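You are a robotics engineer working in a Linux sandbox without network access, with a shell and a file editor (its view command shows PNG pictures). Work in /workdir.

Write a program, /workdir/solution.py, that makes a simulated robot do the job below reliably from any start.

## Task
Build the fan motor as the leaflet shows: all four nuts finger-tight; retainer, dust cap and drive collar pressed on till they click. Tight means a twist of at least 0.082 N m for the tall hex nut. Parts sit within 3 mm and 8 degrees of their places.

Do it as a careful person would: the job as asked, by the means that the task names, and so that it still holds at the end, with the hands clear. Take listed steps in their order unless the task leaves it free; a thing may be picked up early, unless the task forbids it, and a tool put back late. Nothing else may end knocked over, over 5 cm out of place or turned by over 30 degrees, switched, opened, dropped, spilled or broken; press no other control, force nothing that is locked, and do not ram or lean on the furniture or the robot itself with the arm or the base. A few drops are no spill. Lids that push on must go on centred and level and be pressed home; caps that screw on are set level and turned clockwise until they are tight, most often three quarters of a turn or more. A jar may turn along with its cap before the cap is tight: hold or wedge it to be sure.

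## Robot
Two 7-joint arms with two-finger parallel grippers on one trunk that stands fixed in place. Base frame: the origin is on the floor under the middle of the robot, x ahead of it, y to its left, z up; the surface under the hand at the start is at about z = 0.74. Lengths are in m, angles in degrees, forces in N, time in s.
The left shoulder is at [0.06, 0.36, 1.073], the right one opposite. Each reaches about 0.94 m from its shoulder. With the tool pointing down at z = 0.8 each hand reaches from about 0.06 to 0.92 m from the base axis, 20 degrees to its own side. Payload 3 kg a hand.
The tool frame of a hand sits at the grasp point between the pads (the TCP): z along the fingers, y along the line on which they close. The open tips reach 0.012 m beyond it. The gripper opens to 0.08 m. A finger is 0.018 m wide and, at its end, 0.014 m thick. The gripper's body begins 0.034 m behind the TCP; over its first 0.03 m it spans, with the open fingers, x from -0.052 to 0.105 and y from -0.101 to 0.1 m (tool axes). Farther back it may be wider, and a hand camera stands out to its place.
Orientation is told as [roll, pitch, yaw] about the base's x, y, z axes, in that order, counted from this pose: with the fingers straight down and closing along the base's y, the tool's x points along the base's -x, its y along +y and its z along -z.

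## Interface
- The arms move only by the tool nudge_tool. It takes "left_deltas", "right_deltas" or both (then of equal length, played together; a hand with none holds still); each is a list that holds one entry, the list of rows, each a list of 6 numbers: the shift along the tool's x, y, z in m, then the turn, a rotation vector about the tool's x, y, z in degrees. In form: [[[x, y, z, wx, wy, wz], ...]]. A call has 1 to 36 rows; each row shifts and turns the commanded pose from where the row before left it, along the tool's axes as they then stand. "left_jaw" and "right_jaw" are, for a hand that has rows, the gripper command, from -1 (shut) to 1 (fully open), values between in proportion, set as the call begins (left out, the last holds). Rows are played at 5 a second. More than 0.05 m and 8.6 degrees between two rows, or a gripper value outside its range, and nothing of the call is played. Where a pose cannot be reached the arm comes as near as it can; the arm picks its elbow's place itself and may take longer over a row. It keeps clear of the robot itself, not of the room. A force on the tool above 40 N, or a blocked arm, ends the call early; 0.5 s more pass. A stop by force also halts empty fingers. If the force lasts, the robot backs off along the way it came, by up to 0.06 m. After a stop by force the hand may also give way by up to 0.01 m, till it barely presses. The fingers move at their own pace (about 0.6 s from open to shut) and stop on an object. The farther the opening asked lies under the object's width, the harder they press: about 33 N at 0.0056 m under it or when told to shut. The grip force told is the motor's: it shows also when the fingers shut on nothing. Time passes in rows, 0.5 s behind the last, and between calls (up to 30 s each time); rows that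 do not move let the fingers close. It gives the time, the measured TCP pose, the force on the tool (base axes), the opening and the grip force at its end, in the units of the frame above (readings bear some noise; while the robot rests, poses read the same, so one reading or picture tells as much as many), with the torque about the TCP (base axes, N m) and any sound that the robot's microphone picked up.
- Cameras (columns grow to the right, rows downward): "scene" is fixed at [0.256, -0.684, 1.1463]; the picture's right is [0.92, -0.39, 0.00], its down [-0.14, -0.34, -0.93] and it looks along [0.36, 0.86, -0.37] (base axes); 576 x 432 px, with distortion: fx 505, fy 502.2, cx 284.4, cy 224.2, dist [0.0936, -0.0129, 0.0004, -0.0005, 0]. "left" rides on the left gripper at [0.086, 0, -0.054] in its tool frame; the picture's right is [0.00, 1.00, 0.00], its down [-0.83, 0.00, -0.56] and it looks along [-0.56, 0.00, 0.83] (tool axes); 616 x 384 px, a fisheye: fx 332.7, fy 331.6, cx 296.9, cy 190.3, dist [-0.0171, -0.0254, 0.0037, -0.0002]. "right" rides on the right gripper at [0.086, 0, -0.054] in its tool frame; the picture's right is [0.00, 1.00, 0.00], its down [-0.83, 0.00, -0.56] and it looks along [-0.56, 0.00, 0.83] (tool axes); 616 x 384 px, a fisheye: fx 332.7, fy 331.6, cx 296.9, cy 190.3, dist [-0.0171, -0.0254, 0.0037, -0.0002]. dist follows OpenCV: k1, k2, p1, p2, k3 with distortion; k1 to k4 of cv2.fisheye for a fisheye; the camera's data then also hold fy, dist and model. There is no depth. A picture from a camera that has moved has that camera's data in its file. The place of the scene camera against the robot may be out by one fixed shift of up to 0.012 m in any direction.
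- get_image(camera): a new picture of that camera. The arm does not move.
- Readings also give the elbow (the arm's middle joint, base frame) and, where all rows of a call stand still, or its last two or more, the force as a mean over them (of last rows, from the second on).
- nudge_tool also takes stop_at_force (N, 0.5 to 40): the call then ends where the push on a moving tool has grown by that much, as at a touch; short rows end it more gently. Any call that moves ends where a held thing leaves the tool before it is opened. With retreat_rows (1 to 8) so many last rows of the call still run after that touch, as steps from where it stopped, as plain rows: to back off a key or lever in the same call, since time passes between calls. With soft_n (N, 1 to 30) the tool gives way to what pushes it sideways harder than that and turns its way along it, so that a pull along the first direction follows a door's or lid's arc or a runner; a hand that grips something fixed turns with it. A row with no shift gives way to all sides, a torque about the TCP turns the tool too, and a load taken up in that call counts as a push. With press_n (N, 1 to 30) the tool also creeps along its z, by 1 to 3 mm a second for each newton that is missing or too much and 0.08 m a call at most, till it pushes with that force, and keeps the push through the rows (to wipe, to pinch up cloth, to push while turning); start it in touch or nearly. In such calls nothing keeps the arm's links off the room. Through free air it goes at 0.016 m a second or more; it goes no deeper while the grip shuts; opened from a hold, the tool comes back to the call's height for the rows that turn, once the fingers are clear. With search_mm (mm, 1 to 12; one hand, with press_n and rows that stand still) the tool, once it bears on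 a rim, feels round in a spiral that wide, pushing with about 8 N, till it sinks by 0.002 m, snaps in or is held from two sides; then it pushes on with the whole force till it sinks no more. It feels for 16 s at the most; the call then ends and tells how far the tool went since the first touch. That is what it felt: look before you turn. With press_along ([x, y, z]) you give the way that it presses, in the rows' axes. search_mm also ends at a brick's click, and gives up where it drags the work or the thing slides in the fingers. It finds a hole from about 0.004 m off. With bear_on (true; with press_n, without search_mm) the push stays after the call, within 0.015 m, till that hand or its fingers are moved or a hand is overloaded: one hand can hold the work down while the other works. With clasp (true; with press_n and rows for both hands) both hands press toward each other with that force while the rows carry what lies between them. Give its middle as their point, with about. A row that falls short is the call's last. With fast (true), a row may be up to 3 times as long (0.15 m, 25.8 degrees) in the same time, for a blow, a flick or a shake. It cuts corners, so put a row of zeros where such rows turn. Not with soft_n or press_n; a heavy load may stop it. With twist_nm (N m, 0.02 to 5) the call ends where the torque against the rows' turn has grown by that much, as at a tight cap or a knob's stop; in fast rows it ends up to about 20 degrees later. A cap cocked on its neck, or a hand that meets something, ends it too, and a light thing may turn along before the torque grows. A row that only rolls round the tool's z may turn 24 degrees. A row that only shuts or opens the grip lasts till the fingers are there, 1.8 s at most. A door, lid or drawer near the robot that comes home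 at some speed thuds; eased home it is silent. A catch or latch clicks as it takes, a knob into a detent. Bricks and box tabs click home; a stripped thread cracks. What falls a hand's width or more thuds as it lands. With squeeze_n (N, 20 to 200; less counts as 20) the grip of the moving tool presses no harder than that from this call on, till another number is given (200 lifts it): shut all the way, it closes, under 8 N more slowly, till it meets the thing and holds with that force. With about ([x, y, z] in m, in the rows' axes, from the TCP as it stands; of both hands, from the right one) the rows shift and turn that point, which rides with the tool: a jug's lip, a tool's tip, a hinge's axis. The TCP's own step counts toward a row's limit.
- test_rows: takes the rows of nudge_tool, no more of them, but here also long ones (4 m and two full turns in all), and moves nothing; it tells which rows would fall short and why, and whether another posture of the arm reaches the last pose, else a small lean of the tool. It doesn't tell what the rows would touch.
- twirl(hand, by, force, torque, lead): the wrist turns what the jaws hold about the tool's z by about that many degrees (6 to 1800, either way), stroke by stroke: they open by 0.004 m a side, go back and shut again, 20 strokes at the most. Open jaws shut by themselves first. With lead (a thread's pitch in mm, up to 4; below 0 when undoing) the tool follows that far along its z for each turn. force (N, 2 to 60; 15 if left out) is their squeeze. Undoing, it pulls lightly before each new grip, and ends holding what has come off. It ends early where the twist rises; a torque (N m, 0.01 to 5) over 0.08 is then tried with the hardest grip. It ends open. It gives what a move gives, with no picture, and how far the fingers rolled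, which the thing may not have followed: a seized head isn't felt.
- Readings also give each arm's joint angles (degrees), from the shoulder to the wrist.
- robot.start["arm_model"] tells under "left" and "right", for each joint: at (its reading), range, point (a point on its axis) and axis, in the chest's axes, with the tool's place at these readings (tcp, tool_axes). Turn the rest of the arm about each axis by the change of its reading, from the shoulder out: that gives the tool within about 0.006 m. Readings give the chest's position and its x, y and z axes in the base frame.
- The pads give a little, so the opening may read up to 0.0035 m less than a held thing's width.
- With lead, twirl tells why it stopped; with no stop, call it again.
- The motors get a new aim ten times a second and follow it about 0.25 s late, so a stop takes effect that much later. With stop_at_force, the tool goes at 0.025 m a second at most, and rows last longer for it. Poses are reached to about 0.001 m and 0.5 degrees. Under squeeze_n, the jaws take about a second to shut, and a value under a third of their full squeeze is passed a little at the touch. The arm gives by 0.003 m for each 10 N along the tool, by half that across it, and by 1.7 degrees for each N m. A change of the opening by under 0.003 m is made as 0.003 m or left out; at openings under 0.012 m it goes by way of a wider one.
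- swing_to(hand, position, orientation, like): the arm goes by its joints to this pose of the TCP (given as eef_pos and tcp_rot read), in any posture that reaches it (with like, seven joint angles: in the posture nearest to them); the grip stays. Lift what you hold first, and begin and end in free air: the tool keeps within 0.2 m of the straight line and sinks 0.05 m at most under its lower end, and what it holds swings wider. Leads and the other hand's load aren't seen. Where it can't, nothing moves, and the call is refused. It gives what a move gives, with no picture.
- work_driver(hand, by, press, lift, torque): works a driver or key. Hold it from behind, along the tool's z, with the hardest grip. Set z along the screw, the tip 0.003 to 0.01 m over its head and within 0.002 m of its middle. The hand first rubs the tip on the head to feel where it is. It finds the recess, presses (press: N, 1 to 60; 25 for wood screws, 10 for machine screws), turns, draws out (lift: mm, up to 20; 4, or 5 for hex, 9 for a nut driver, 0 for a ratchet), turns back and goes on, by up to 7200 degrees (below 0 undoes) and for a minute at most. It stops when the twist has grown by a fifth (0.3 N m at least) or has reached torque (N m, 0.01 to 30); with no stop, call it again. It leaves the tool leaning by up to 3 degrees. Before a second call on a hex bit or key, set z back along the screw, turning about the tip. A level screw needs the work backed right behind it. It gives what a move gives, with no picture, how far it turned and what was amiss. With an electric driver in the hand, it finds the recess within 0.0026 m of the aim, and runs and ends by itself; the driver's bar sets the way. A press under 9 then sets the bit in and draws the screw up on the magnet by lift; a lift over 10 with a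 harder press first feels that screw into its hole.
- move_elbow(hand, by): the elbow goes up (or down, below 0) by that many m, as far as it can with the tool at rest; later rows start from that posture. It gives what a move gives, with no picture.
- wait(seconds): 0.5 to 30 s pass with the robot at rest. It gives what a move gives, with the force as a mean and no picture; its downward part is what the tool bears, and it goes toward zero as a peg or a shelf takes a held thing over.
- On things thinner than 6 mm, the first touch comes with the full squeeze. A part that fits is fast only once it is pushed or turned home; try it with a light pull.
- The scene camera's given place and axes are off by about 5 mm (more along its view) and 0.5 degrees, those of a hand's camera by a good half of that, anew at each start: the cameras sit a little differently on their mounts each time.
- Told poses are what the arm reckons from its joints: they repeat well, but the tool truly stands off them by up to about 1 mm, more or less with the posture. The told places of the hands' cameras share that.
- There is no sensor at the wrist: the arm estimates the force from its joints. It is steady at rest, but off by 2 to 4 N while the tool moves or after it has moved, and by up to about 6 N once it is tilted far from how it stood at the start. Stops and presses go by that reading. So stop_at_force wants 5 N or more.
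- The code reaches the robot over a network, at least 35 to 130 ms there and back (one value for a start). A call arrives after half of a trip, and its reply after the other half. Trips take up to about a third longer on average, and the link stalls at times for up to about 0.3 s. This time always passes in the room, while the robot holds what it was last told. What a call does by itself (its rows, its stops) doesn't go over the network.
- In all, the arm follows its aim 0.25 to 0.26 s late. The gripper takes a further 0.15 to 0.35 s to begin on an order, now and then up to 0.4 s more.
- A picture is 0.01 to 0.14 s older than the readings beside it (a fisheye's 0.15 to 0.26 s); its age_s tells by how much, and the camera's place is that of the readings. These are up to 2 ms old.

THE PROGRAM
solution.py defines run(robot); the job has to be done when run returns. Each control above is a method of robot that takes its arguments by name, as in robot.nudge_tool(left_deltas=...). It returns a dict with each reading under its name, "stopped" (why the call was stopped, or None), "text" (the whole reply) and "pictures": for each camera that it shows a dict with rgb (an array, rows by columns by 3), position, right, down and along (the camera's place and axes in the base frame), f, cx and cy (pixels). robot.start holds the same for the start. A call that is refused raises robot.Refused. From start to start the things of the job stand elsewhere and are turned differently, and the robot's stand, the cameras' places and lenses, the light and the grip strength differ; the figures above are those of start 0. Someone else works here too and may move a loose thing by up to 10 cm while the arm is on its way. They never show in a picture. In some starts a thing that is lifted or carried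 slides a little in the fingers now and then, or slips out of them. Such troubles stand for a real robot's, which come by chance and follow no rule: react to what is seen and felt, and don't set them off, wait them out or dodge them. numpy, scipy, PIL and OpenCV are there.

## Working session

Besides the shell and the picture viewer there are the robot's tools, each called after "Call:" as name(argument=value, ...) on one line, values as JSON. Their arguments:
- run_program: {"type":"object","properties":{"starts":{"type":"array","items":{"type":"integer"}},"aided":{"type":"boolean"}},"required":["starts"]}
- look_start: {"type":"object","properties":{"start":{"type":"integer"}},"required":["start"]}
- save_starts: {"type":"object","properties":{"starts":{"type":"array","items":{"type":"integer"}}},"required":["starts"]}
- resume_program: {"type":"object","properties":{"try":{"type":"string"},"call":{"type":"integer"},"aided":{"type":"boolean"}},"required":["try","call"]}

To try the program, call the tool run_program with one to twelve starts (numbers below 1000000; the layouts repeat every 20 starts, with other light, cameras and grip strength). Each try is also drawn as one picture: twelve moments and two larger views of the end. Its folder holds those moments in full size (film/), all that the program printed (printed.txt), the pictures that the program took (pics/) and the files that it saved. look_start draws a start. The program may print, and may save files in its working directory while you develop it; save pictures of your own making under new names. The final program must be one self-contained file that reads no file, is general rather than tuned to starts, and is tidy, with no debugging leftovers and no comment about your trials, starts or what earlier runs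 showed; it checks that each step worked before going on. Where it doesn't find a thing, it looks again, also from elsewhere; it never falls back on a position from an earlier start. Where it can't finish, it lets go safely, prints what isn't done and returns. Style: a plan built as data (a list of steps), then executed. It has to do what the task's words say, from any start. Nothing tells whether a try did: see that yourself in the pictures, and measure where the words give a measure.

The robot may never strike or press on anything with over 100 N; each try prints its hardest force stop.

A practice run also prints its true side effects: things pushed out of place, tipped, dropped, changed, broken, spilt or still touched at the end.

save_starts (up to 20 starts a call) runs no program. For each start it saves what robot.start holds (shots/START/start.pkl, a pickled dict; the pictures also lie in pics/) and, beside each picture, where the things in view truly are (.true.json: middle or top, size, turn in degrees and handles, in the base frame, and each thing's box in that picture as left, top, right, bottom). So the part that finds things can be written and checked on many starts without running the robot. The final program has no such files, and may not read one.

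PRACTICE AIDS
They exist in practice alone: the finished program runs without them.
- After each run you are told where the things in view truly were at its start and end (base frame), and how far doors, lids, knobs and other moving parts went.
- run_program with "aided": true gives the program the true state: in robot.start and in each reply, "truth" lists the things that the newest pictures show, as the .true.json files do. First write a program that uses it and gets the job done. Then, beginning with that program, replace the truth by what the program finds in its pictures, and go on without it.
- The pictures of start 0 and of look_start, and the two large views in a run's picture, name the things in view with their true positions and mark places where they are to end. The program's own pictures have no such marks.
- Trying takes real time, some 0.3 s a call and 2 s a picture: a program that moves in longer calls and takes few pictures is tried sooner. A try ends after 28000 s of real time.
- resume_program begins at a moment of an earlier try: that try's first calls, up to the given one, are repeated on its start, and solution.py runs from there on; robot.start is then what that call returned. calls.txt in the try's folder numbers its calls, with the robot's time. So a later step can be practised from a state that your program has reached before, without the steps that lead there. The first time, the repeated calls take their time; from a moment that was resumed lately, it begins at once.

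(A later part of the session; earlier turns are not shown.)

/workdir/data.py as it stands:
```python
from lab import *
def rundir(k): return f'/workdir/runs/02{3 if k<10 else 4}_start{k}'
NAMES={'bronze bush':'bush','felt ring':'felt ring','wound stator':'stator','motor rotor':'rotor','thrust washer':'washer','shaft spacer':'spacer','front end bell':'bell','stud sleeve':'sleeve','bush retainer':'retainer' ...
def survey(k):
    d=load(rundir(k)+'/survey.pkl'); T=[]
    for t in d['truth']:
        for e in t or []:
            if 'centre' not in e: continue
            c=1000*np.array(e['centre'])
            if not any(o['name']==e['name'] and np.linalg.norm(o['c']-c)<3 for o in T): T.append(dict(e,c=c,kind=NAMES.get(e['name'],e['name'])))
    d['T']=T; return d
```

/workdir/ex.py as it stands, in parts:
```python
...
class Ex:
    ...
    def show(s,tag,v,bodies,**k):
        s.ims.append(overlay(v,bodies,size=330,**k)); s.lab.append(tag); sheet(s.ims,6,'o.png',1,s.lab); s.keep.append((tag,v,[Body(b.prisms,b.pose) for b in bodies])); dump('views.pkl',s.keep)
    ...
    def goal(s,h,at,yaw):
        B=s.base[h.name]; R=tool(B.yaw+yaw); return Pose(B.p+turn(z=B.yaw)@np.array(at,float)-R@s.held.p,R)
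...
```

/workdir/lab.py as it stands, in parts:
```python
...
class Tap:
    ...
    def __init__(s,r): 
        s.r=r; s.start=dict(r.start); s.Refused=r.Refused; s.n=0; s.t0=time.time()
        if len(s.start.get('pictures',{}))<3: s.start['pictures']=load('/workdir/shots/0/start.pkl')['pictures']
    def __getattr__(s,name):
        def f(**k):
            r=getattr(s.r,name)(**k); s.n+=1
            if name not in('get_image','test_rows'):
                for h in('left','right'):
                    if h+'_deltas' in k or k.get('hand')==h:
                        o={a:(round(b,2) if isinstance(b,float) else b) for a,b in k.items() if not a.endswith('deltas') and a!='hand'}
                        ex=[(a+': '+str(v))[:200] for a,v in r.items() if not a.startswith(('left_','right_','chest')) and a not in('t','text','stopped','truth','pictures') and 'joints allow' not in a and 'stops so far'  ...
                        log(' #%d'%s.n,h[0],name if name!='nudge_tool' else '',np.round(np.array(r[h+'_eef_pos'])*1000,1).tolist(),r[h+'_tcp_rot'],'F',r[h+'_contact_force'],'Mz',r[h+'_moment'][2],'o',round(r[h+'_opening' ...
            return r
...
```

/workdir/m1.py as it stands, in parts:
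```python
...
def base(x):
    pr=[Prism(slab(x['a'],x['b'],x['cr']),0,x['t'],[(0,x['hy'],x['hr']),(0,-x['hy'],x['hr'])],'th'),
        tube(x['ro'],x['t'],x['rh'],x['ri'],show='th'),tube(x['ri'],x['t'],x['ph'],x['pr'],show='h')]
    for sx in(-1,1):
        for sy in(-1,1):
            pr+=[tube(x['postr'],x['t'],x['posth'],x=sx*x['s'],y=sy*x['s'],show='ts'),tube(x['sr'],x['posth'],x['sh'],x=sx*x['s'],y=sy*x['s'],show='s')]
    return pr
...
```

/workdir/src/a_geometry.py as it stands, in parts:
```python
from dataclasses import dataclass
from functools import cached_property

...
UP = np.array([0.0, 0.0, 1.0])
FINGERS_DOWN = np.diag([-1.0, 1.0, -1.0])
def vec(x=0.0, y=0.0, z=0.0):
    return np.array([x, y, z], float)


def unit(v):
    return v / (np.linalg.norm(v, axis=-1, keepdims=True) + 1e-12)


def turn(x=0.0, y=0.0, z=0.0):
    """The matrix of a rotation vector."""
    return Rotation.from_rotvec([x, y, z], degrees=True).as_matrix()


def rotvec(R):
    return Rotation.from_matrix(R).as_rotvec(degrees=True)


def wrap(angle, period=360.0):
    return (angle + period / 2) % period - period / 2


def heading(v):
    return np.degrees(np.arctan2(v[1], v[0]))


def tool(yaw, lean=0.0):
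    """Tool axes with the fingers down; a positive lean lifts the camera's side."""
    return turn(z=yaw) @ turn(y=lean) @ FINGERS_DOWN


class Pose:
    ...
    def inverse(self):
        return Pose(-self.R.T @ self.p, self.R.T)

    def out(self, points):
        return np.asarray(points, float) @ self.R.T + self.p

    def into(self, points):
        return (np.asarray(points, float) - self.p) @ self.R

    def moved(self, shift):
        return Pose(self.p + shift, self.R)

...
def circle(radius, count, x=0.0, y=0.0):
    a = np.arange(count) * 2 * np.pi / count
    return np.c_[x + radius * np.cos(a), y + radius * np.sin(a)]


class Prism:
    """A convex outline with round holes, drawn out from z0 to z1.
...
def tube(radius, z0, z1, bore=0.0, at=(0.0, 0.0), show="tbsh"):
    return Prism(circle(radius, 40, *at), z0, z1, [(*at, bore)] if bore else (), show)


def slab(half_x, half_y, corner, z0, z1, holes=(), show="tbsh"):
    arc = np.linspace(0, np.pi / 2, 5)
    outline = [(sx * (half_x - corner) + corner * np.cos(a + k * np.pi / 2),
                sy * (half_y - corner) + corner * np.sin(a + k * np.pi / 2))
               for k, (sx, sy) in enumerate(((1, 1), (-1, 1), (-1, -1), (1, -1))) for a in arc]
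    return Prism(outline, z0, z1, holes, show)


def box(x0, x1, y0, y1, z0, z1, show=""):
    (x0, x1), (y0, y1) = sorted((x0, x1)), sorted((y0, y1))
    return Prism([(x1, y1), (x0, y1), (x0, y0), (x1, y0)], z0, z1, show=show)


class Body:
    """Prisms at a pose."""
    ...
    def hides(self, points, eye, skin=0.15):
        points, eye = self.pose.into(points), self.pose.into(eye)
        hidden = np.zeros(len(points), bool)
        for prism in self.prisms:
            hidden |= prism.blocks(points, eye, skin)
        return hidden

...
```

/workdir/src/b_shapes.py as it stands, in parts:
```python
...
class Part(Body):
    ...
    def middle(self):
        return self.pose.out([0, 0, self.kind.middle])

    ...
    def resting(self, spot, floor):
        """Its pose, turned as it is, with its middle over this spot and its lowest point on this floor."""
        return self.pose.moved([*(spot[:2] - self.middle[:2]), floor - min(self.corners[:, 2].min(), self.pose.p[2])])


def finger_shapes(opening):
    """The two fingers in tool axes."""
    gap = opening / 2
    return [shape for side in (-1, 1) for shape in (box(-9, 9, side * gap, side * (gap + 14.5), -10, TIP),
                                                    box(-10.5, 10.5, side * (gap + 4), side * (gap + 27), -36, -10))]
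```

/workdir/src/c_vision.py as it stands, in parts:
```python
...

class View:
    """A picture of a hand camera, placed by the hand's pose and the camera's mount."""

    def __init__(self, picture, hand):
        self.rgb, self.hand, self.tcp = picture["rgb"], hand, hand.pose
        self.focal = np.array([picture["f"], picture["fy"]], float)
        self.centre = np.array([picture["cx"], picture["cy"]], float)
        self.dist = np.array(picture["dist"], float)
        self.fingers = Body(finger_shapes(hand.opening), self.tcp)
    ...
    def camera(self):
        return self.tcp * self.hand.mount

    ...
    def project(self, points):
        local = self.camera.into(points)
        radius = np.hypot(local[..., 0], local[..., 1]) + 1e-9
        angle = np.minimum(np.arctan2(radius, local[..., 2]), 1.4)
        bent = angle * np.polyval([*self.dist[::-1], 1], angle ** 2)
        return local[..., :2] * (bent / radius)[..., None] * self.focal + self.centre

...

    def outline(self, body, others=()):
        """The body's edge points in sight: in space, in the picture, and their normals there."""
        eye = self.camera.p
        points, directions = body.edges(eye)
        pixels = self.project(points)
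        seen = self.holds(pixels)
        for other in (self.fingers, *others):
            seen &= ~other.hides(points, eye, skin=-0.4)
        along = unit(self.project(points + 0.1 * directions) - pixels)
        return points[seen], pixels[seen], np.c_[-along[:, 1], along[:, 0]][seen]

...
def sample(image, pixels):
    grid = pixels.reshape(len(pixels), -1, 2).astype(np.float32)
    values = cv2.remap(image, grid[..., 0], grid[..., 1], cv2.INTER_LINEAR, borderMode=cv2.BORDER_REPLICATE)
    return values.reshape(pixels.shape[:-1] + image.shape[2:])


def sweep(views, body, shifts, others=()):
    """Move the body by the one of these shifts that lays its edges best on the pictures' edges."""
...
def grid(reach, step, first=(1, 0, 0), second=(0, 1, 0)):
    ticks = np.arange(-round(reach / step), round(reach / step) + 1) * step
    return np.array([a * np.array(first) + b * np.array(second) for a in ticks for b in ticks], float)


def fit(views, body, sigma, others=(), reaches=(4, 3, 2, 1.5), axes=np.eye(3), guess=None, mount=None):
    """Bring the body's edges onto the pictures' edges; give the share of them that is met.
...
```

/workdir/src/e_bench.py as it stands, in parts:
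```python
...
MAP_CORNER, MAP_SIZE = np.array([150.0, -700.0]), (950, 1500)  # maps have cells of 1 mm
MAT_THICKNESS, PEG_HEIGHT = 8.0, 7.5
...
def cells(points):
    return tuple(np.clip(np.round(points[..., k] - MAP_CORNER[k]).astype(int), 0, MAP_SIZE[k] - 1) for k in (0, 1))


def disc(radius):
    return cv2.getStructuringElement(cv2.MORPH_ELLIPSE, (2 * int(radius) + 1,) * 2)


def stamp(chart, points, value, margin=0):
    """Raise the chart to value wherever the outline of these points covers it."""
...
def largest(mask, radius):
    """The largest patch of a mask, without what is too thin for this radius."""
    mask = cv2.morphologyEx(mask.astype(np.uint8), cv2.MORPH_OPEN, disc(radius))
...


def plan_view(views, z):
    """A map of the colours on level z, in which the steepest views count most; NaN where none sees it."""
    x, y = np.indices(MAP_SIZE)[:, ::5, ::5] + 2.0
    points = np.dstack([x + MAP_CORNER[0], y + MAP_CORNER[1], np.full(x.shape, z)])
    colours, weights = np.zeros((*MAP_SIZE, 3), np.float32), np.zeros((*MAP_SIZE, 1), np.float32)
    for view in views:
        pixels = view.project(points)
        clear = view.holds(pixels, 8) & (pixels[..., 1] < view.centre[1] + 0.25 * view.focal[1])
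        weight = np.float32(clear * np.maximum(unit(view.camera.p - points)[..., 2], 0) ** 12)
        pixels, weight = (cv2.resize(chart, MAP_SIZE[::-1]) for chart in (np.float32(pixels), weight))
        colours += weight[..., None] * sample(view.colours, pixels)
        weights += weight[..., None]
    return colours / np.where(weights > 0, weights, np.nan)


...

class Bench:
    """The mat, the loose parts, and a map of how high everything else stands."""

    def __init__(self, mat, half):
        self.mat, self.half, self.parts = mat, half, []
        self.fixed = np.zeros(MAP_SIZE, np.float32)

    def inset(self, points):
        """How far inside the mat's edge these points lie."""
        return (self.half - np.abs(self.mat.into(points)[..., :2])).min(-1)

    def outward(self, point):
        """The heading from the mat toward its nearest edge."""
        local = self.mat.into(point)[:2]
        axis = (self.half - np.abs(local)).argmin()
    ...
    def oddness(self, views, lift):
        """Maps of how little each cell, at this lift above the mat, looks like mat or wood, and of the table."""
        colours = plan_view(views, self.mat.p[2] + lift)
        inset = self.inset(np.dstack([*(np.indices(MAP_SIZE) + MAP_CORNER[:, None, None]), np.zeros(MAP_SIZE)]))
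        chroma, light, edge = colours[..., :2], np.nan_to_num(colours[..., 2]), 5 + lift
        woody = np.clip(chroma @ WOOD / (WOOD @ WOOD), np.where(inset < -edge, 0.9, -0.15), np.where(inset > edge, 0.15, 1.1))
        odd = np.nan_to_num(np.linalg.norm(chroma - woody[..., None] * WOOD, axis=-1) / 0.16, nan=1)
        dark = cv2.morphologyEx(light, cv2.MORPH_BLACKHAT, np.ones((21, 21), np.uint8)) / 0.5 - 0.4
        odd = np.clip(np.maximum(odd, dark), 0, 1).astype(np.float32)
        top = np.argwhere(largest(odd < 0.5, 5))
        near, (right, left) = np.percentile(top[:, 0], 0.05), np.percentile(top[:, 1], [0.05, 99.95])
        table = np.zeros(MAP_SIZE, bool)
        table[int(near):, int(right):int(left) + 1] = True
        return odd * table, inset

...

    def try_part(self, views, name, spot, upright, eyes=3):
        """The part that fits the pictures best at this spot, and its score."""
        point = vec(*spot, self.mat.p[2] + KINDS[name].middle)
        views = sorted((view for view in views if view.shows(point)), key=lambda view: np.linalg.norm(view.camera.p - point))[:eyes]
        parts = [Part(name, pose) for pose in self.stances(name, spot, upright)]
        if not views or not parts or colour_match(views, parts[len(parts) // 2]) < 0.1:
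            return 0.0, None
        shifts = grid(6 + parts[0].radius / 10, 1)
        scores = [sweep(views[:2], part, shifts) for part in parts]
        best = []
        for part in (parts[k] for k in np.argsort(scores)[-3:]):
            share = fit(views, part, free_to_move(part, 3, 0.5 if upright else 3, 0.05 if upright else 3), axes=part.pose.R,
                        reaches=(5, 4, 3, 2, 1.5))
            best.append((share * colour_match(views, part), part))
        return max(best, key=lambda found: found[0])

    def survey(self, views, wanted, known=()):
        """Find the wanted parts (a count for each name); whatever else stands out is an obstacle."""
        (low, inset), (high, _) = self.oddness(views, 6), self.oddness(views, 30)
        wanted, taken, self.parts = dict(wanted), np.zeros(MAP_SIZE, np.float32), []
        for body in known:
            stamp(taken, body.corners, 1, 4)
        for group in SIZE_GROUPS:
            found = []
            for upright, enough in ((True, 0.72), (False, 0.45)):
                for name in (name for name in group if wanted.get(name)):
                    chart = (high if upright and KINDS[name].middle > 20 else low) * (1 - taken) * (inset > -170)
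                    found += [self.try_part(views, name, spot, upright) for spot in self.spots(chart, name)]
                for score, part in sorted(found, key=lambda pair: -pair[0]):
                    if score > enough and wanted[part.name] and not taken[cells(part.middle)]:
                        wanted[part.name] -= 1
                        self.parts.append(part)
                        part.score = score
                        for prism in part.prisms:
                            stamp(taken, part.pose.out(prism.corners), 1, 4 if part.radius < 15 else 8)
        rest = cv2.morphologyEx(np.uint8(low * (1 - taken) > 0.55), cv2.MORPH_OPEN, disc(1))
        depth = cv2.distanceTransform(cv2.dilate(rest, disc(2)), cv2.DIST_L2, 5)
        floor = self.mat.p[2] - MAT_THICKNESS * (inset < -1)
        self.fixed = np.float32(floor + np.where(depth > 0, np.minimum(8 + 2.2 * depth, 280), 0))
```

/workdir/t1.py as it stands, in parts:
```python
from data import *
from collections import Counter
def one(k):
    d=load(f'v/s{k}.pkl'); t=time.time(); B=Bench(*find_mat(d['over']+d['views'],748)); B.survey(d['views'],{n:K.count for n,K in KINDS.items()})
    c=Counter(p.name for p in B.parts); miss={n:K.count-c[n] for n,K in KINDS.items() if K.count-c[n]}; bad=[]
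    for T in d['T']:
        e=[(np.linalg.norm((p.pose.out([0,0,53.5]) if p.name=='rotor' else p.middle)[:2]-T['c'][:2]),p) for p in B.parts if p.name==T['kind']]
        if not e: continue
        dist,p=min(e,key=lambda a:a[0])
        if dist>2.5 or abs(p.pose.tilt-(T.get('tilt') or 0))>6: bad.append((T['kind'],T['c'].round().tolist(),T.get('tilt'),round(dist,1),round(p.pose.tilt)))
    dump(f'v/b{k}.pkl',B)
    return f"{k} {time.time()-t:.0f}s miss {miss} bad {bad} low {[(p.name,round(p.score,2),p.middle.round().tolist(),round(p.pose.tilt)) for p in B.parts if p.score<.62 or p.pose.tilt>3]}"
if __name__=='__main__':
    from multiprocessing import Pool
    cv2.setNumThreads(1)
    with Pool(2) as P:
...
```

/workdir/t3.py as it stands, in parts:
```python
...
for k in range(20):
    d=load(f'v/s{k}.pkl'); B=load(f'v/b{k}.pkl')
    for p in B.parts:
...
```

```bash
cd /workdir && cat > src/d_hand.py <<'E'
# ---------------------------------------------------------------- one arm with its gripper and camera

class Trouble(Exception):
    """The job can't go on."""


class Hand:
    MAX_ROWS = 36
    STILL = [[0.0] * 6]

    def __init__(self, robot, name):
        self.robot, self.name, self.reply = robot, name, robot.start
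        self.side = 1 if name == "left" else -1
        self.shoulder = 1000 * np.array(robot.start["chest position"]) + vec(60, 360 * self.side)
        self.home = Pose(self.shoulder + vec(340, 110 * self.side, -70), tool(0))
        self.aim = self.pose
        self.load = None  # the part that it holds, with its pose in tool axes
        picture = robot.start["pictures"][name]
        axes = Rotation.from_matrix(np.c_[picture["right"], picture["down"], picture["along"]]).as_matrix()
        self.told_mount = self.pose.inverse() * Pose(1000 * np.array(picture["position"]), axes)
        self.mount = self.told_mount

    def read(self, what):
        return np.array(self.reply[f"{self.name}_{what}"], float)

    @property
    def pose(self):
        R = Rotation.from_euler("xyz", self.read("tcp_rot"), degrees=True).as_matrix()
        return Pose(1000 * self.read("eef_pos"), R @ FINGERS_DOWN)

    @property
    def opening(self):
        return 1000 * float(self.read("opening"))

    @property
    def force(self):
        return self.read("contact_force")

    @property
    def carried(self):
        """The load, where it is now."""
        return Part(self.load.name, self.pose * self.load.pose)

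    def easiest_yaw(self, point):
        """The yaw at which the wrist is in the middle of its range."""
        return heading(point - self.shoulder) - 45 * self.side

    def angles(self, pose):
        """The yaw, counted the way the wrist can turn, and the lean."""
        easiest = self.easiest_yaw(pose.p)
        return easiest + wrap(pose.yaw - easiest), np.degrees(np.arctan2(pose.R[2, 0], -pose.R[2, 2]))

    def stretch(self, pose):
        return np.linalg.norm(pose.out([0, 0, -210]) - self.shoulder)

    def may_reach(self, pose, stretch=795, twist=158):
        return self.stretch(pose) < stretch and abs(self.angles(pose)[0] - self.easiest_yaw(pose.p)) < twist

    def between(self, start, goal, share):
        yaw, lean = (1 - share) * np.array(self.angles(start)) + share * np.array(self.angles(goal))
        return Pose(start.p + share * (goal.p - start.p), tool(yaw, lean))

    def reaches(self, pose):
        """Whether the arm can come to this pose from where it is."""
        above = pose.moved(vec(z=60))
        path = [self.aim, *(self.between(self.aim, above, share) for share in np.linspace(0, 1, 9)[1:]), pose]
        rows = [row for start, goal in zip(path, path[1:]) for row in self.rows(start, goal, 1000, 90)]
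        return "every row is in reach" in self.robot.test_rows(**{f"{self.name}_deltas": [rows]})["text"]

    @staticmethod
    def rows(start, goal, pace, swing=8):
        """Even steps from start to goal, as nudge_tool takes them."""
        shift, spin = goal.p - start.p, rotvec(start.R.T @ goal.R)
        count = int(max(1, np.ceil(np.linalg.norm(shift) / pace), np.ceil(np.linalg.norm(spin) / swing)))
        return [[*map(float, shift @ start.R @ turn(*spin * k / count) / count / 1000), *map(float, spin / count)]
                for k in range(count)]

    def play(self, rows, opening=None, **options):
        """Play rows till they end or something stops them; tell whether they ended."""
        if opening is not None:
            options[f"{self.name}_jaw"] = float(np.clip(opening / 40 - 1, -1, 1))
        for first in range(0, len(rows), self.MAX_ROWS):
            self.reply = self.robot.nudge_tool(**{f"{self.name}_deltas": [rows[first:first + self.MAX_ROWS]]}, **options)
            if self.reply["stopped"]:
                return False
        return True

    def go(self, *goals, pace=35.0, rest=0, **options):
        """Pass through the goals at pace mm a row, then stand still for `rest` rows."""
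        rows = [row for start, goal in zip((self.aim, *goals), goals) for row in self.rows(start, goal, pace)]
        ended = self.play(rows + self.STILL * rest, **options)
        self.aim = goals[-1] if goals else self.aim
        if not ended or "out of reach" in self.reply["text"]:
            self.take_stock()
        return ended

    def take_stock(self):
        """Count the next move from where the tool is, rather than from where it was sent."""
        strayed = np.linalg.norm(rotvec(self.pose.R @ self.aim.R.T)) > 0.7
        self.aim = Pose(self.pose.p, self.pose.R if strayed else self.aim.R)

    def shift(self, offset, **options):
        return self.go(self.aim.moved(offset), **options)

    def settle(self, goal, tolerance=0.25, tries=3):
        """Come to a goal close by exactly. The joints stick, so each correction starts with a little hop."""
        aim = goal
        for _ in range(tries):
            self.go(aim.moved(vec(z=2.5)), aim, rest=2)
            miss, twist = (goal.p - self.pose.p) * (1, 1, 0), wrap(goal.yaw - self.pose.yaw)
            if np.linalg.norm(miss) < tolerance and abs(twist) < 1.2 * tolerance:
                break
            aim = Pose(self.aim.p + 0.8 * miss, turn(z=0.8 * twist) @ self.aim.R)

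    def jaws(self, opening):
        self.go(rest=5, opening=opening)

    def look(self):
        return View(self.robot.get_image(camera=self.name)["pictures"][self.name], self)
E
cat > src/f_room.py <<'E'
# ---------------------------------------------------------------- room for the hand, and ways to hold a part

def skin_points(x0, x1, y0, y1, z0, z1, step=5):
    """Points all over the faces of a box."""
    ticks = [np.linspace(a, b, int(abs(b - a) / step) + 2) for a, b in ((x0, x1), (y0, y1), (z0, z1))]
    points = np.stack(np.meshgrid(*ticks), -1).reshape(-1, 3)
    return points[((points == points.min(0)) | (points == points.max(0))).any(1)]


PALM = np.vstack([skin_points(*limits) for limits in (
    (-21, 21, -102, 102, -55, -34, 8), (-27, 27, -102, 102, -112, -55, 8), (-56, -20, -17, 17, -86, -45, 8),
    (78, 112, -15, 15, -92, -49, 8), (25, 85, -7, 7, -100, -70, 8), (-46, 46, -46, 46, -260, -115, 12))])


@lru_cache
def finger_points(opening):
    return np.vstack([skin_points(*np.c_[shape.corners.min(0), shape.corners.max(0)].ravel(), 4)
                      for shape in finger_shapes(opening)])


class Room:
    """How high the bench is built up everywhere, with the margins that fingers, palm and travel need."""

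    def __init__(self, fixed, bodies):
        self.heights = fixed.copy()
        for body in bodies:
            for prism in body.prisms:
                corners = body.pose.out(prism.corners)
                stamp(self.heights, corners, corners[:, 2].max(), 3 if np.ptp(body.corners[:, 2]) > 100 else 0)
        self.for_fingers = cv2.dilate(self.heights, disc(2)) + 0.8
        self.for_palm = cv2.dilate(self.heights, disc(7)) + 5

    def gap(self, pose, opening):
        """How far the hand could sink from this pose."""
        clouds = (pose.out(finger_points(round(opening))), self.for_fingers), (pose.out(PALM), self.for_palm)
        return min((points[:, 2] - chart[cells(points)]).min() for points, chart in clouds)

    def travel_height(self, path, opening, load):
        """The height of the TCP at which hand and load pass well over everything along the path."""
        chart = cv2.dilate(self.heights, np.ones((41, 41), np.uint8)) + 16
        cloud = np.vstack([PALM, finger_points(round(opening)), *([load.corners] if load else [])])
        clouds = [(pose.p[2], pose.out(cloud)) for pose in path]
        return max(z + (chart[cells(points)] - points[:, 2]).max() for z, points in clouds)


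@dataclass
class Grasp:
    pose: Pose
    width: float
    opening: float
    proper: bool  # whether the part is then held as it has to be for fitting
    cost: float


def upright_leans(load):
    """The leans of the tool at which the part held can be let go on the mat and will stand, the safest first."""
    axis = load.pose.R[:, 2]
    exact, spare = np.degrees(np.arctan2(axis[0], -axis[2])), 0 if load.name == "rotor" else 18 if load.radius < 6.5 else 27
    leans = []
    for lean in exact - np.sign(exact) * np.arange(0, min(spare, abs(exact)) + 1, 3):
        up = tool(0, lean)[2]
        floor, drop = (load.corners @ up).min(), 0.5 if load.name == "rotor" else 2.5
        if (PALM @ up).min() > floor + 6 and (finger_points(0) @ up).min() > floor + 1 - drop:
            leans.append(lean)
    return leans


def grasps(part, room):
    """All ways to take the part with room for the hand."""
    kind, axis, tilt = part.kind, part.pose.R[:, 2], part.pose.tilt
    if tilt < 4 or kind.period == 90:
        yaws = part.pose.yaw + np.arange(0, 360, kind.period or 15)
    else:
        yaws = heading(axis) + np.array([0, 180])
    holds = [(kind.tips + 4 if tilt < 60 else kind.middle, kind.width)]
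    if part.name == "rotor" and tilt > 60:
        holds = [(kind.middle, 2 * part.radius), (70, kind.width), (90, kind.width)]
    leans = (0, -10, -20, -28, 15, 30, 42) if tilt < 60 else range(-30, 55, 5)
    for (height, width), yaw, lean, slide in product(holds, yaws, leans, (0, -3, 3, -6, 6)):
        R = tool(yaw, lean)
        start = Pose(part.pose.out([0, 0, height]) - R @ (0, 0, 8) + slide * tool(yaw)[:, 0], R)
        for play in (14, 7):
            opening = min(80.0, width + play + 2 * (part.name == "nut"))
            gap = room.gap(start, opening)
            pose = start.moved(vec(z=max(0, -gap)))
            load = Part(part.name, pose.inverse() * part.pose)
            prism = next(prism for prism in part.prisms[::-1] if abs(2 * prism.limits.min() - width) < 1)
            line = load.pose.out(np.outer(np.arange(prism.z0, prism.z1, 0.25), UP))
            touch = line[(np.abs(line[:, 0]) < 8.5) & (line[:, 2] < TIP - 0.5) & (line[:, 2] > -10)]
            if len(touch) < 10 or touch[:, 2].min() > TIP - 2.5:
                continue
            proper = tilt < 4 and lean == slide == 0 and gap > -0.3
            cost = (14 - play) / 2 + max(0, 3 - room.gap(pose.moved(vec(z=12)), opening + 6) / 4)
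            if not proper:
                leans_after = upright_leans(load)
                cost += 30 + abs(lean) / 10 + abs(slide) / 2 + 2 * max(0, touch[:, 2].min() - 7) + max(0, 6 - len(touch) / 4)
                cost += len(upright_leans(Part(part.name, Pose(load.pose.p, load.pose.R)))) * -0.7 if leans_after else 60
            yield Grasp(pose, width, opening, proper, cost)
            break
E
sed -i 's/from functools import cached_property/from functools import cached_property, lru_cache\nfrom itertools import product/' src/a_geometry.py
python3 - <<'E'
s=open('/workdir/src/f_room.py').read()
s=s.replace('''                cost += len(upright_leans(Part(part.name, Pose(load.pose.p, load.pose.R)))) * -0.7 if leans_after else 60
''','''                cost += -0.7 * len(leans_after) if leans_after else 60
''')
open('/workdir/src/f_room.py','w').write(s)
E
cat > t4.py <<'E'
from data import *
class FR: start=load('shots/0/start.pkl')
H=[Hand(FR,n) for n in('left','right')]
ORDER=['bush','felt ring','retainer','stator','rotor','washer','spacer','sleeve','bell','nut','cap','collar']
def one(k):
    B=load(f'v/b{k}.pkl'); base=next(p for p in B.parts if p.name=='base'); out=[]; t=time.time()
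    full=Body([*base.prisms,slab(29.2,29.2,6,15,77),tube(4,0,111),tube(15,0,93)],base.pose); mid=Body([*base.prisms,slab(29.2,29.2,6,15,49),tube(4,0,111)],base.pose)
    for p in B.parts:
        if p is base: continue
        i=ORDER.index(p.name); late=p.name in('bush','felt ring')
        room=Room(B.fixed,[q for q in B.parts if q is not p and q is not base and ORDER.index(q.name)>=i]+[base if i<5 and not late else mid if i<9 and not late else full])
        G=[(g.cost+20*(h.stretch(Pose(base.pose.p+vec(z=60),tool(0)))>775),h,g) for g in grasps(p,room) for h in H if h.may_reach(g.pose)]
        if not G: out.append(f'NONE {p.name} {p.middle.round()} tilt {p.pose.tilt:.0f}'); continue
        c,h,g=min(G,key=lambda a:a[0])
        if c>=20:
            ld=Part(p.name,g.pose.inverse()*p.pose)
            out.append(f'{p.name}/{p.pose.tilt:.0f} {h.name[0]} c{c:.0f}'+('' if g.proper else f' lean {h.angles(g.pose)[1]:.0f}->{np.round(upright_leans(ld)[:1])}'))
    return f'{k} {time.time()-t:.0f}s '+'; '.join(out)
if __name__=='__main__':
    from multiprocessing import Pool
    cv2.setNumThreads(1)
    with Pool(2) as P:
        for r in P.imap(one,[int(a) for a in sys.argv[1:]] or range(20)): print(r,flush=True)
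E
OMP_NUM_THREADS=1 python3 t4.py
```

```text
0 4s NONE nut [731.  48. 754.] tilt 0; sleeve/0 l c28 lean 30->[30.]
1 4s cap/0 l c27 lean -28->[-28.]; collar/0 l c29 lean -20->[-20.]; nut/0 l c26 lean -28->[-28.]
2 4s stator/0 r c27 lean -20->[-20.]; rotor/101 l c92 lean -20->[]; felt ring/28 r c26 lean 15->[43.]; NONE bush [789. -34. 755.] tilt 0; sleeve/0 r c27 lean -20->[-20.]
3 4s stator/0 l c26 lean -28->[-28.]; felt ring/0 r c20; collar/0 l c29 lean 42->[42.]; sleeve/0 r c20; sleeve/0 l c27 lean -20->[-20.]; nut/0 r c48 lean -20->[-20.]; sleeve/0 l c27 lean 15->[15.]; nut/0 r c20; nut/0 l c26 lean -28->[-28.]; spacer/85 l c29 lean -25->[45.]; sleeve/0 l c29 lean -20->[-20.]
4 4s collar/39 r c25 lean -10->[29.]; spacer/0 l c26 lean -28->[-28.]; sleeve/0 l c27 lean 15->[15.]; NONE bush [715.  59. 755.] tilt 0; NONE nut [760. -10. 754.] tilt 0; sleeve/0 r c30 lean -20->[-20.]; nut/87 r c31 lean 45->[-27.]
5 4s collar/0 l c27 lean -20->[-20.]; nut/0 l c27 lean 15->[15.]; nut/0 l c37 lean 0->[0.]
6 4s retainer/0 l c27 lean 30->[30.]
7 4s bush/0 l c27 lean -28->[-28.]
8 4s nut/0 l c26 lean 30->[30.]; spacer/0 l c26 lean -28->[-28.]; bush/0 l c27 lean -28->[-28.]
9 4s cap/19 r c25 lean -10->[-26.]; nut/0 l c27 lean -20->[-20.]; nut/0 l c28 lean 30->[30.]
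10 4s stator/0 l c26 lean -28->[-28.]; felt ring/0 l c28 lean 15->[15.]; bush/0 l c27 lean -28->[-28.]
11 4s sleeve/0 l c27 lean 15->[15.]; nut/0 l c36 lean -28->[-28.]; nut/84 l c29 lean -25->[44.]
12 4s stator/0 l c27 lean -28->[-28.]; felt ring/37 l c24 lean -10->[27.]; sleeve/0 l c27 lean -20->[-20.]; bush/0 l c27 lean -28->[-28.]
13 5s sleeve/0 l c27 lean -20->[-20.]
14 4s sleeve/0 r c27 lean -20->[-20.]; nut/0 l c26 lean -28->[-28.]; nut/0 l c27 lean 42->[42.]; NONE bush [ 793. -248.  746.] tilt 85
15 4s felt ring/0 l c28 lean -28->[-28.]; sleeve/0 l c27 lean -20->[-20.]; nut/0 l c37 lean 0->[0.]
16 4s stator/0 l c27 lean 30->[30.]; sleeve/0 l c27 lean 15->[15.]
17 5s collar/0 l c27 lean -20->[-20.]; nut/81 l c28 lean -25->[44.]
18 4s stator/0 l c26 lean -28->[-28.]; sleeve/0 l c27 lean 15->[15.]; spacer/0 l c26 lean -28->[-28.]; sleeve/90 l c34 lean 45->[-27.]; nut/89 r c32 lean 45->[-26.]
19 4s felt ring/40 l c33 lean 30->[-10.]; bush/0 l c27 lean -28->[-28.]; nut/0 l c28 lean 30->[30.]; sleeve/0 l c27 lean -20->[-20.]; NONE nut [790. -33. 746.] tilt 0; spacer/0 l c32 lean 0->[-0.]
```

```bash
cd /workdir && cat > t5.py <<'E'
from t4 import *
for k,name,xy in ((0,'nut',(731,48)),(2,'bush',(789,-34)),(4,'bush',(715,59)),(4,'nut',(760,-10)),(14,'bush',(793,-248)),(19,'nut',(790,-33))):
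    B=load(f'v/b{k}.pkl'); base=next(p for p in B.parts if p.name=='base'); p=min(B.parts,key=lambda q:np.linalg.norm(q.middle[:2]-xy))
    full=Body([*base.prisms,slab(29.2,29.2,6,15,77),tube(4,0,111),tube(15,0,93)],base.pose)
    print(k,name,base.pose.p.round(),'leaflet at',[int(150+np.argmax(B.fixed[int(xy[0]-150)+15:,int(xy[1]+700+d)]>775)+int(xy[0]-150)+15) for d in(-100,0,100)])
    for tag,m in(('full',full),('base',base)):
        room=Room(B.fixed,[m]); res=[]
        for yaw in (range(0,360,5) if p.pose.tilt<5 else heading(p.pose.R[:,2])+np.array([0,180])):
            for lean in range(-30,55,5):
                R=tool(yaw,lean); P=Pose(p.middle+vec(z=3+abs(lean)/10)-R@(0,0,8),R); pts=P.out(PALM)
                g=(pts[:,2]-room.for_palm[cells(pts)]).min()
                if any(h.may_reach(P) for h in H): res.append((round(float(g)),int(yaw),lean))
        print('  ',tag,sorted(res)[::-1][:6])
E
python3 t5.py
```

```text
0 nut [637. 100. 748.] leaflet at [825, 820, 815]
   full [(44, 15, 5), (42, 15, 10), (42, 10, 10), (40, 15, 15), (40, 10, 15), (39, 20, 15)]
   base [(44, 15, 5), (42, 15, 10), (42, 10, 10), (40, 15, 15), (40, 10, 15), (39, 20, 15)]
2 bush [687. -50. 749.] leaflet at [902, 921, 960]
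   full [(30, 220, 5), (30, 215, 5), (10, 225, 5), (3, 180, 5), (-4, 210, 5), (-4, 185, 5)]
   base [(36, 170, 5), (36, 165, 5), (36, 160, 5), (35, 335, -5), (35, 155, 5), (33, 185, 5)]
4 bush [637.  -0. 748.] leaflet at [821, 806, 880]
   full [(41, 0, 0), (37, 355, 5), (37, 0, 5), (33, 355, 10), (33, 0, 10), (32, 350, 10)]
   base [(41, 0, 0), (38, 5, 0), (37, 355, 5), (37, 5, 5), (37, 0, 5), (35, 0, -5)]
4 nut [637.  -0. 748.] leaflet at [820, 821, 822]
   full [(9, 30, -15), (7, 150, 20), (3, 205, 20), (2, 145, 20), (1, 30, -10), (-2, 210, 20)]
   base [(22, 170, 25), (22, 165, 25), (22, 160, 25), (21, 25, -15), (19, 155, 25), (18, 185, 25)]
14 bush [637.  50. 748.] leaflet at [808, 901, 914]
   full [(27, 9, 10), (25, 9, 5), (23, 9, 0), (22, 9, -5), (21, 189, 25), (21, 189, 15)]
   base [(27, 9, 10), (25, 9, 5), (23, 9, 0), (22, 9, -5), (21, 189, 25), (21, 189, 15)]
19 nut [637. 150. 748.] leaflet at [829, 825, 822]
   full [(14, 355, -20), (14, 350, -20), (14, 15, -20), (14, 10, -20), (14, 5, -20), (14, 0, -20)]
   base [(14, 355, -20), (14, 350, -20), (14, 15, -20), (14, 10, -20), (14, 5, -20), (14, 0, -20)]
```

```bash
cd /workdir && cat > t6.py <<'E'
from data import *
ims=[]
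for k in map(int,sys.argv[1:]):
    B=load(f'v/b{k}.pkl'); r=Room(B.fixed,B.parts); g=np.clip((B.fixed-735)*4,0,255).astype(np.uint8); m=np.dstack([g,g,g]); m[r.heights>B.fixed,1]=160
    i,j=cells(B.mat.p); ims.append(np.pad(m,((300,300),(300,300),(0,0)))[i+300-230:i+300+300,j+300-450:j+300+480][::-1,::-1])
im=np.vstack([np.hstack(ims[:2]),np.hstack(ims[2:])]); cv2.imwrite('v/t.png',cv2.resize(im,None,fx=.75,fy=.75,interpolation=cv2.INTER_AREA))
E
python3 t6.py 14 4 2 19
```

```text
(no output)
```

View /workdir/v/t.png

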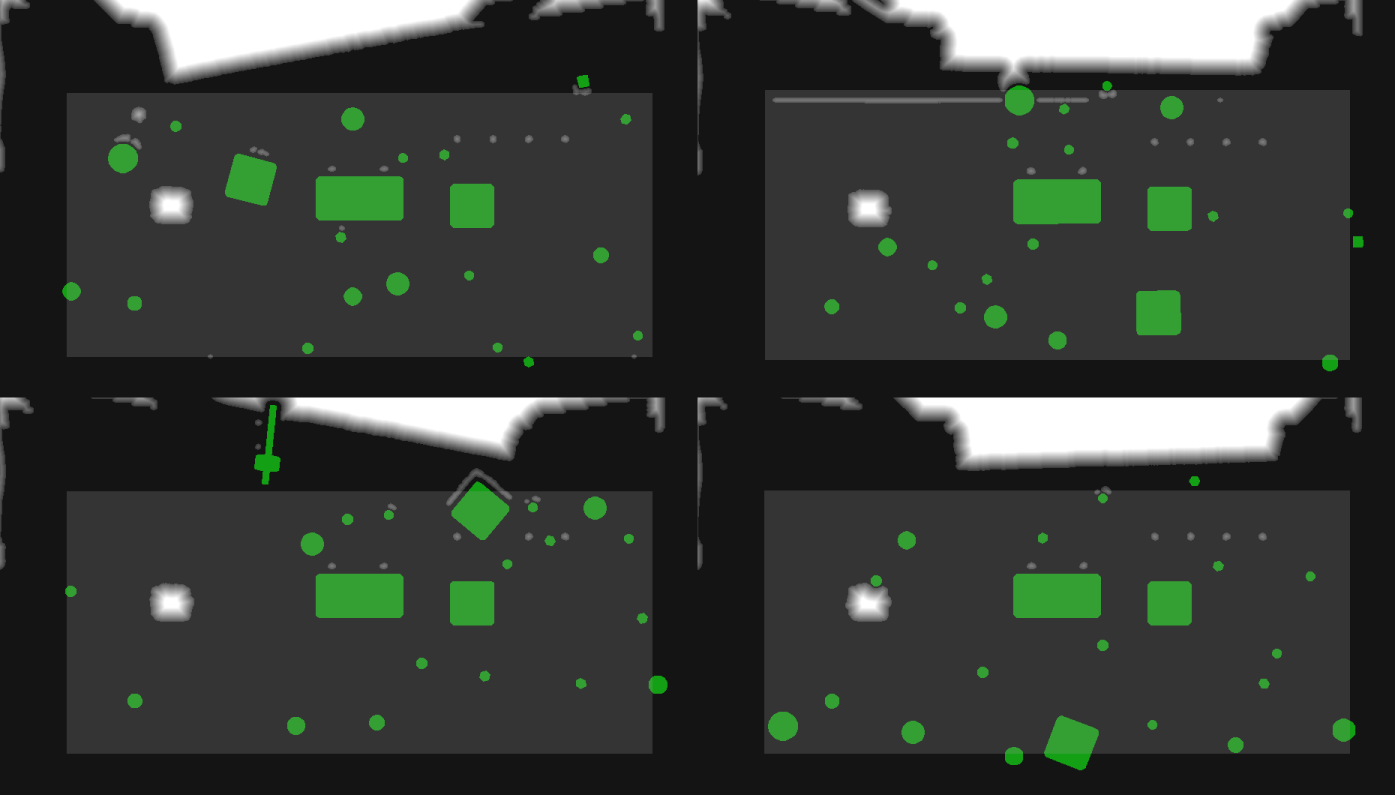

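```bash
cd /workdir && python3 - <<'E'
s=open('src/e_bench.py').read()
a=s.index('def plan_view'); b=s.index('class Bench')
s=s[:a]+'''def plan_view(views, images, z):
    """The views' images laid on level z as one map, the steepest view counting most; NaN where none sees it."""
    x, y = np.indices(MAP_SIZE)[:, ::5, ::5] + 2.0
    points = np.dstack([x + MAP_CORNER[0], y + MAP_CORNER[1], np.full(x.shape, z)])
    total, weights = 0.0, 0.0
    for view, image in zip(views, images):
        pixels = view.project(points)
        clear = view.holds(pixels, 8) & (pixels[..., 1] < view.centre[1] + 0.25 * view.focal[1])
        weight = np.float32(clear * np.maximum(unit(view.camera.p - points)[..., 2], 0) ** 12)
        pixels, weight = (cv2.resize(chart, MAP_SIZE[::-1]) for chart in (np.float32(pixels), weight))
        total, weights = total + weight[..., None] * np.atleast_3d(sample(image, pixels)), weights + weight[..., None]
    return total / np.where(weights > 0, weights, np.nan)


def find_mat(views, z):
    """The middle of the mat's top with its long side along y, and its half sizes; None if it isn't in sight."""
    colours = plan_view(views, [view.colours for view in views], z)
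    green = np.argwhere(largest((np.hypot(colours[..., 0], colours[..., 1]) < 0.2) & (colours[..., 2] > -0.9), 6))
    if len(green) < 50000:
        return None
    R = turn(z=wrap(cv2.minAreaRect(np.float32(green))[2], 90))
    limits = []
    for along in np.int32(np.round((green + MAP_CORNER) @ R[:2, :2])).T:
        counts = np.bincount(along - along.min())
        limits.append(along.min() + np.flatnonzero(counts > np.median(counts) / 2)[[0, -1]])
    return Pose(R @ [*np.mean(limits, 1), z], R), np.ptp(limits, 1) / 2 + 0.5


def colour_match(views, part):
    """How well (0 to 1) the pictures show the part's colour where it should be."""
    shares = []
    for view in views:
        inside = view.cover([Body(part.prisms[:1], part.pose)]) > 0
        off = np.linalg.norm((view.colours[inside] - part.kind.colour) / (0.15, 0.15, 0.65), axis=1)
        shares.append(np.sum(off < 1) / (len(off) + 1))
    return min(1.0, np.mean(shares) / 0.12)


def fit_loose(views, part, others=()):
    """Fit a part that rests on the bench; give a score from 0 to 1."""
    squarely = min(part.pose.tilt, abs(part.pose.tilt - 90)) < 3
    slack = (4, 4, 0.5, 0.05, 0.05, 8) if squarely else (4, 4, 2, 4, 4, 8)
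    return fit(views, part, slack, others, reaches=(5, 4, 3, 2, 1.5)) * colour_match(views, part)


'''+s[b:]
s=s.replace('colours = plan_view(views, self.mat.p[2] + lift)','colours = plan_view(views, [view.colours for view in views], self.mat.p[2] + lift)')
a=s.index('        best = []\n'); b=s.index('    def survey')
s=s[:a]+'''        return max(((fit_loose(views, parts[k]), parts[k]) for k in np.argsort(scores)[-3:]), key=lambda found: found[0])

'''+s[b:]
s=s.replace('def try_part(self, views, name, spot, upright, eyes=3):','def try_part(self, views, name, spot, upright, eyes):')
s=s.replace('self.try_part(views, name, spot, upright)','self.try_part(views, name, spot, upright, eyes)').replace('def survey(self, views, wanted, known=()):','def survey(self, views, wanted, known=(), eyes=3):')
s=s.replace('                        part.score = score\n','                        part.score = score  #DBG\n')
a=s.index('        rest = cv2.morph')
s=s[:a]+'''        explained = plan_view(views, [view.cover([*known, *self.parts], 3) for view in views], self.mat.p[2] + 6)[..., 0] > 0.1
        rest = cv2.dilate(cv2.morphologyEx(np.uint8((low > 0.55) & ~explained), cv2.MORPH_OPEN, disc(1)), disc(2))
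        _, labels, stats, _ = cv2.connectedComponentsWithStats(rest)
        limit = np.where(stats[:, cv2.CC_STAT_AREA] < 4000, 26, 280)[labels]
        slopes = np.minimum(8 + 2.2 * cv2.distanceTransform(rest, cv2.DIST_L2, 5), limit)
        self.fixed = np.float32(self.mat.p[2] - MAT_THICKNESS * (inset < -1) + rest * slopes)
'''
open('src/e_bench.py','w').write(s)
s=open('src/c_vision.py').read()
s=s.replace('''    def outline(self, body''','''    def cover(self, bodies, margin=0):
        """An image that is 1 where these bodies show."""
        image = np.zeros(self.rgb.shape[:2], np.float32)
        for body in bodies:
            for prism in body.prisms:
                cv2.fillConvexPoly(image, cv2.convexHull(np.int32(np.round(self.project(body.pose.out(prism.corners))))), 1)
        return cv2.dilate(image, disc(margin))

    def outline(self, body''')
s=s.replace('''class View:''','''def disc(radius):
    return cv2.getStructuringElement(cv2.MORPH_ELLIPSE, (2 * int(radius) + 1,) * 2)


class View:''')
open('src/c_vision.py','w').write(s)
s=open('src/e_bench.py').read()
s=s.replace('''def disc(radius):
    return cv2.getStructuringElement(cv2.MORPH_ELLIPSE, (2 * int(radius) + 1,) * 2)


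''','')
open('src/e_bench.py','w').write(s)
s=open('src/f_room.py').read()
a=s.index('def grasps')
s=s[:a]+'''def grasps(part, room, proper, usable):
    """The ways to take a part that leave room for the hand: the proper ones, or else any that will move it."""
    kind, tilt = part.kind, part.pose.tilt
    if proper and tilt > 4:
        return
    if kind.period == 90 or proper and kind.period:
        yaws = part.pose.yaw + np.arange(0, 360, kind.period)
    else:
        yaws = np.arange(0, 360, 10) if tilt <= 4 else heading(part.pose.R[:, 2]) + np.array([0, 180])
    holds = [(kind.tips + 4 if tilt < 60 else kind.middle, kind.width)]
    if part.name == "rotor" and tilt >= 60:
        holds = [(kind.middle, 2 * part.radius), (70, kind.width), (90, kind.width)]
    leans, slides = ([0], [0]) if proper else (range(-30, 55, 5), (0, -3, 3, -6, 6))
    for (height, width), yaw, lean in product(holds, yaws, leans):
        R, prism = tool(yaw, lean), next(prism for prism in part.prisms[::-1] if abs(2 * prism.limits.min() - width) < 1)
        middle = Pose(part.pose.out([0, 0, height]) - R @ (0, 0, 8), R)
        if not usable(middle) or room.gap(middle, width) < -16:
            continue
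        for slide, play in product(slides, (14, 7)):
            opening, start = min(80.0, width + play + 2 * (part.name == "nut")), middle.moved(slide * tool(yaw)[:, 0])
            lift = max(0, -room.gap(start, opening))
            pose = start.moved(vec(z=lift))
            load = Part(part.name, pose.inverse() * part.pose)
            axis = load.pose.out(np.outer(np.arange(prism.z0, prism.z1, 0.25), UP))
            depths = axis[(np.abs(axis[:, 0]) < 8.5) & (axis[:, 2] < TIP - 0.5) & (axis[:, 2] > -10), 2]
            if len(depths) < 10 or depths.min() > TIP - 2.5 or proper and lift > 0.3:
                continue
            cost = (14 - play) / 2 + max(0, 4 - room.gap(pose.moved(vec(z=12)), opening + 6) / 3)
            if not proper:
                choices = len(upright_leans(load))
                cost += abs(lean) / 6 + abs(slide) / 2 + 2 * max(0, depths.min() - 7) + max(0, 6 - len(depths) / 4)
                cost += -0.7 * choices if choices else 60
                cost += abs(wrap(yaw - part.pose.yaw, kind.period)) / 5 if kind.period and tilt <= 4 else 0
            yield Grasp(pose, width, opening, proper, cost)
            if tilt <= 4:
                break
'''
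open('src/f_room.py','w').write(s)
s=open('t4.py').read()
s=s.replace('''        G=[(g.cost+20*(h.stretch(Pose(base.pose.p+vec(z=60),tool(0)))>775),h,g) for g in grasps(p,room) for h in H if h.may_reach(g.pose)]
''','''        F=[h for h in H if h.stretch(Pose(base.pose.p+vec(z=60),tool(0)))<775]
        G=[(g.cost,h,g) for g in grasps(p,room,True,lambda P:True) for h in F if h.may_reach(g.pose)] or [(30+g.cost,h,g) for g in grasps(p,room,False,lambda P:any(h.may_reach(P) for h in H)) for h in H if h.may_reach(g.pose)]
''').replace("if c>=20:","if not g.proper:").replace("' lean {","' {").replace("{np.round(upright_leans(ld)[:1])}","{[int(a) for a in upright_leans(ld)[:1]]}")
open('t4.py','w').write(s)
E
sed -i "s/d\['over'\]+d\['views'\]/d['views']/" t1.py; (OMP_NUM_THREADS=1 python3 t1.py | sed 's/np.float64//g' | grep -v 'miss {} bad \[\]' | cut -c1-190; OMP_NUM_THREADS=1 python3 t4.py) > v/o.txt 2>&1 &
cat > src/g_motor.py <<'E'
# ---------------------------------------------------------------- the leaflet, and the motor as far as it is built

@dataclass
class Step:
    """One part to put on. Heights are those of the part's foot above the foot of the base."""
    name: str
    seat: float           # where it ends
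    gates: tuple = ()     # where it enters a hole or goes over a stud
    at: tuple = (0, 0)
    on_shaft: bool = False
    drop: float = 0.0     # where it is let go to slide home, if the hand can't follow it all the way
    finish: str = ""      # "click" or "screw"


PLAN = [
    Step("bush", 4.8, (9.0,)),
    Step("felt ring", 8.6, (18.7,), drop=10.3),
    Step("retainer", 11.2, (18.7,), finish="click"),
    Step("stator", 15.5, (STUD_TOP - 8.3,)),
    Step("rotor", 5.0, (28.5, 21.3, 18.6)),
    Step("washer", 40.5, on_shaft=True, drop=69),
    Step("spacer", 44.3, on_shaft=True, drop=63),
    *[Step("sleeve", 41.6, (STUD_TOP,), at, drop=59) for at in STUDS],
    Step("bell", 60.7, (STUD_TOP,), on_shaft=True, drop=67),
    *[Step("nut", 65.5, (STUD_TOP,), at, finish="screw") for at in STUDS],
    Step("bush", 65.7, (69.5,), on_shaft=True),
    Step("felt ring", 69.4, (79.5,), on_shaft=True, drop=71.3),
    Step("cap", 72.2, on_shaft=True, finish="click"),
    Step("collar", 83.6, on_shaft=True, finish="click"),
]
SHAFT_TOP = 5.0 + SHAFT_LENGTH


class Motor:
    def __init__(self, pose):
        self.pose, self.floor, self.built = pose, pose.p[2], []

    def has(self, name):
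        return any(step.name == name for step in self.built)

    def part(self, step):
        return Part(step.name, self.pose * Pose([*step.at, step.seat]))

    @property
    def body(self):
        prisms = list(KINDS["base"].prisms)
        for step in self.built:
            prisms += [prism.moved(*step.at, step.seat, show=step.name in ("stator", "bell")) for prism in KINDS[step.name].prisms]
        return Body(prisms, self.pose)

    @property
    def top(self):
        return SHAFT_TOP if self.has("rotor") else STUD_TOP

    def locate(self, view, others=()):
        """The base is loose, so find it afresh in this view; tell whether it was there."""
        for reach in (0, 12):
            body = self.body
            sweep([view], body, grid(reach, 1), others)
            guess = Pose([*body.pose.p[:2], self.floor], turn(z=body.pose.yaw))
            share = fit([view], body, (5, 5, 0.2, 0.05, 0.05, 2), others, reaches=(6, 4, 3, 2, 1.5), guess=guess)
            log('motor', round(share, 2), body.pose.p, round(body.pose.yaw, 2))  #DBG
            if share > 0.45:
                self.pose = Pose(body.pose.p, turn(z=wrap(body.pose.yaw)))
                return True
        return False

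    def find_shaft(self, view, others=()):
        """Where the top of the shaft is, in the motor's axes: it leans until the bell holds it. None if it isn't seen."""
        end = Body([tube(3.95, -14, 0, show="ts")], self.pose * Pose([0, 0, SHAFT_TOP]))
        sweep([view], end, grid(3 if self.has("bell") else 9, 0.4), others)
        x, y, _ = self.pose.into(end.pose.p)
        end.pose = self.pose * Pose([x, y, SHAFT_TOP], turn(*np.degrees([-y, x]) / SHAFT_LENGTH))
        share = fit([view], end, (1, 1, 0.15, 0.5, 0.5, 0.01), others)
        log('shaft', round(share, 2), self.pose.into(end.pose.p)); show('shaft', view, [end], others, 50)  #DBG
        return self.pose.into(end.pose.p) if share > 0.35 else None

    def find_part(self, view, step, yaw=0.0):
        """The step's part on the motor, at whatever height it has come to rest; None if it isn't there."""
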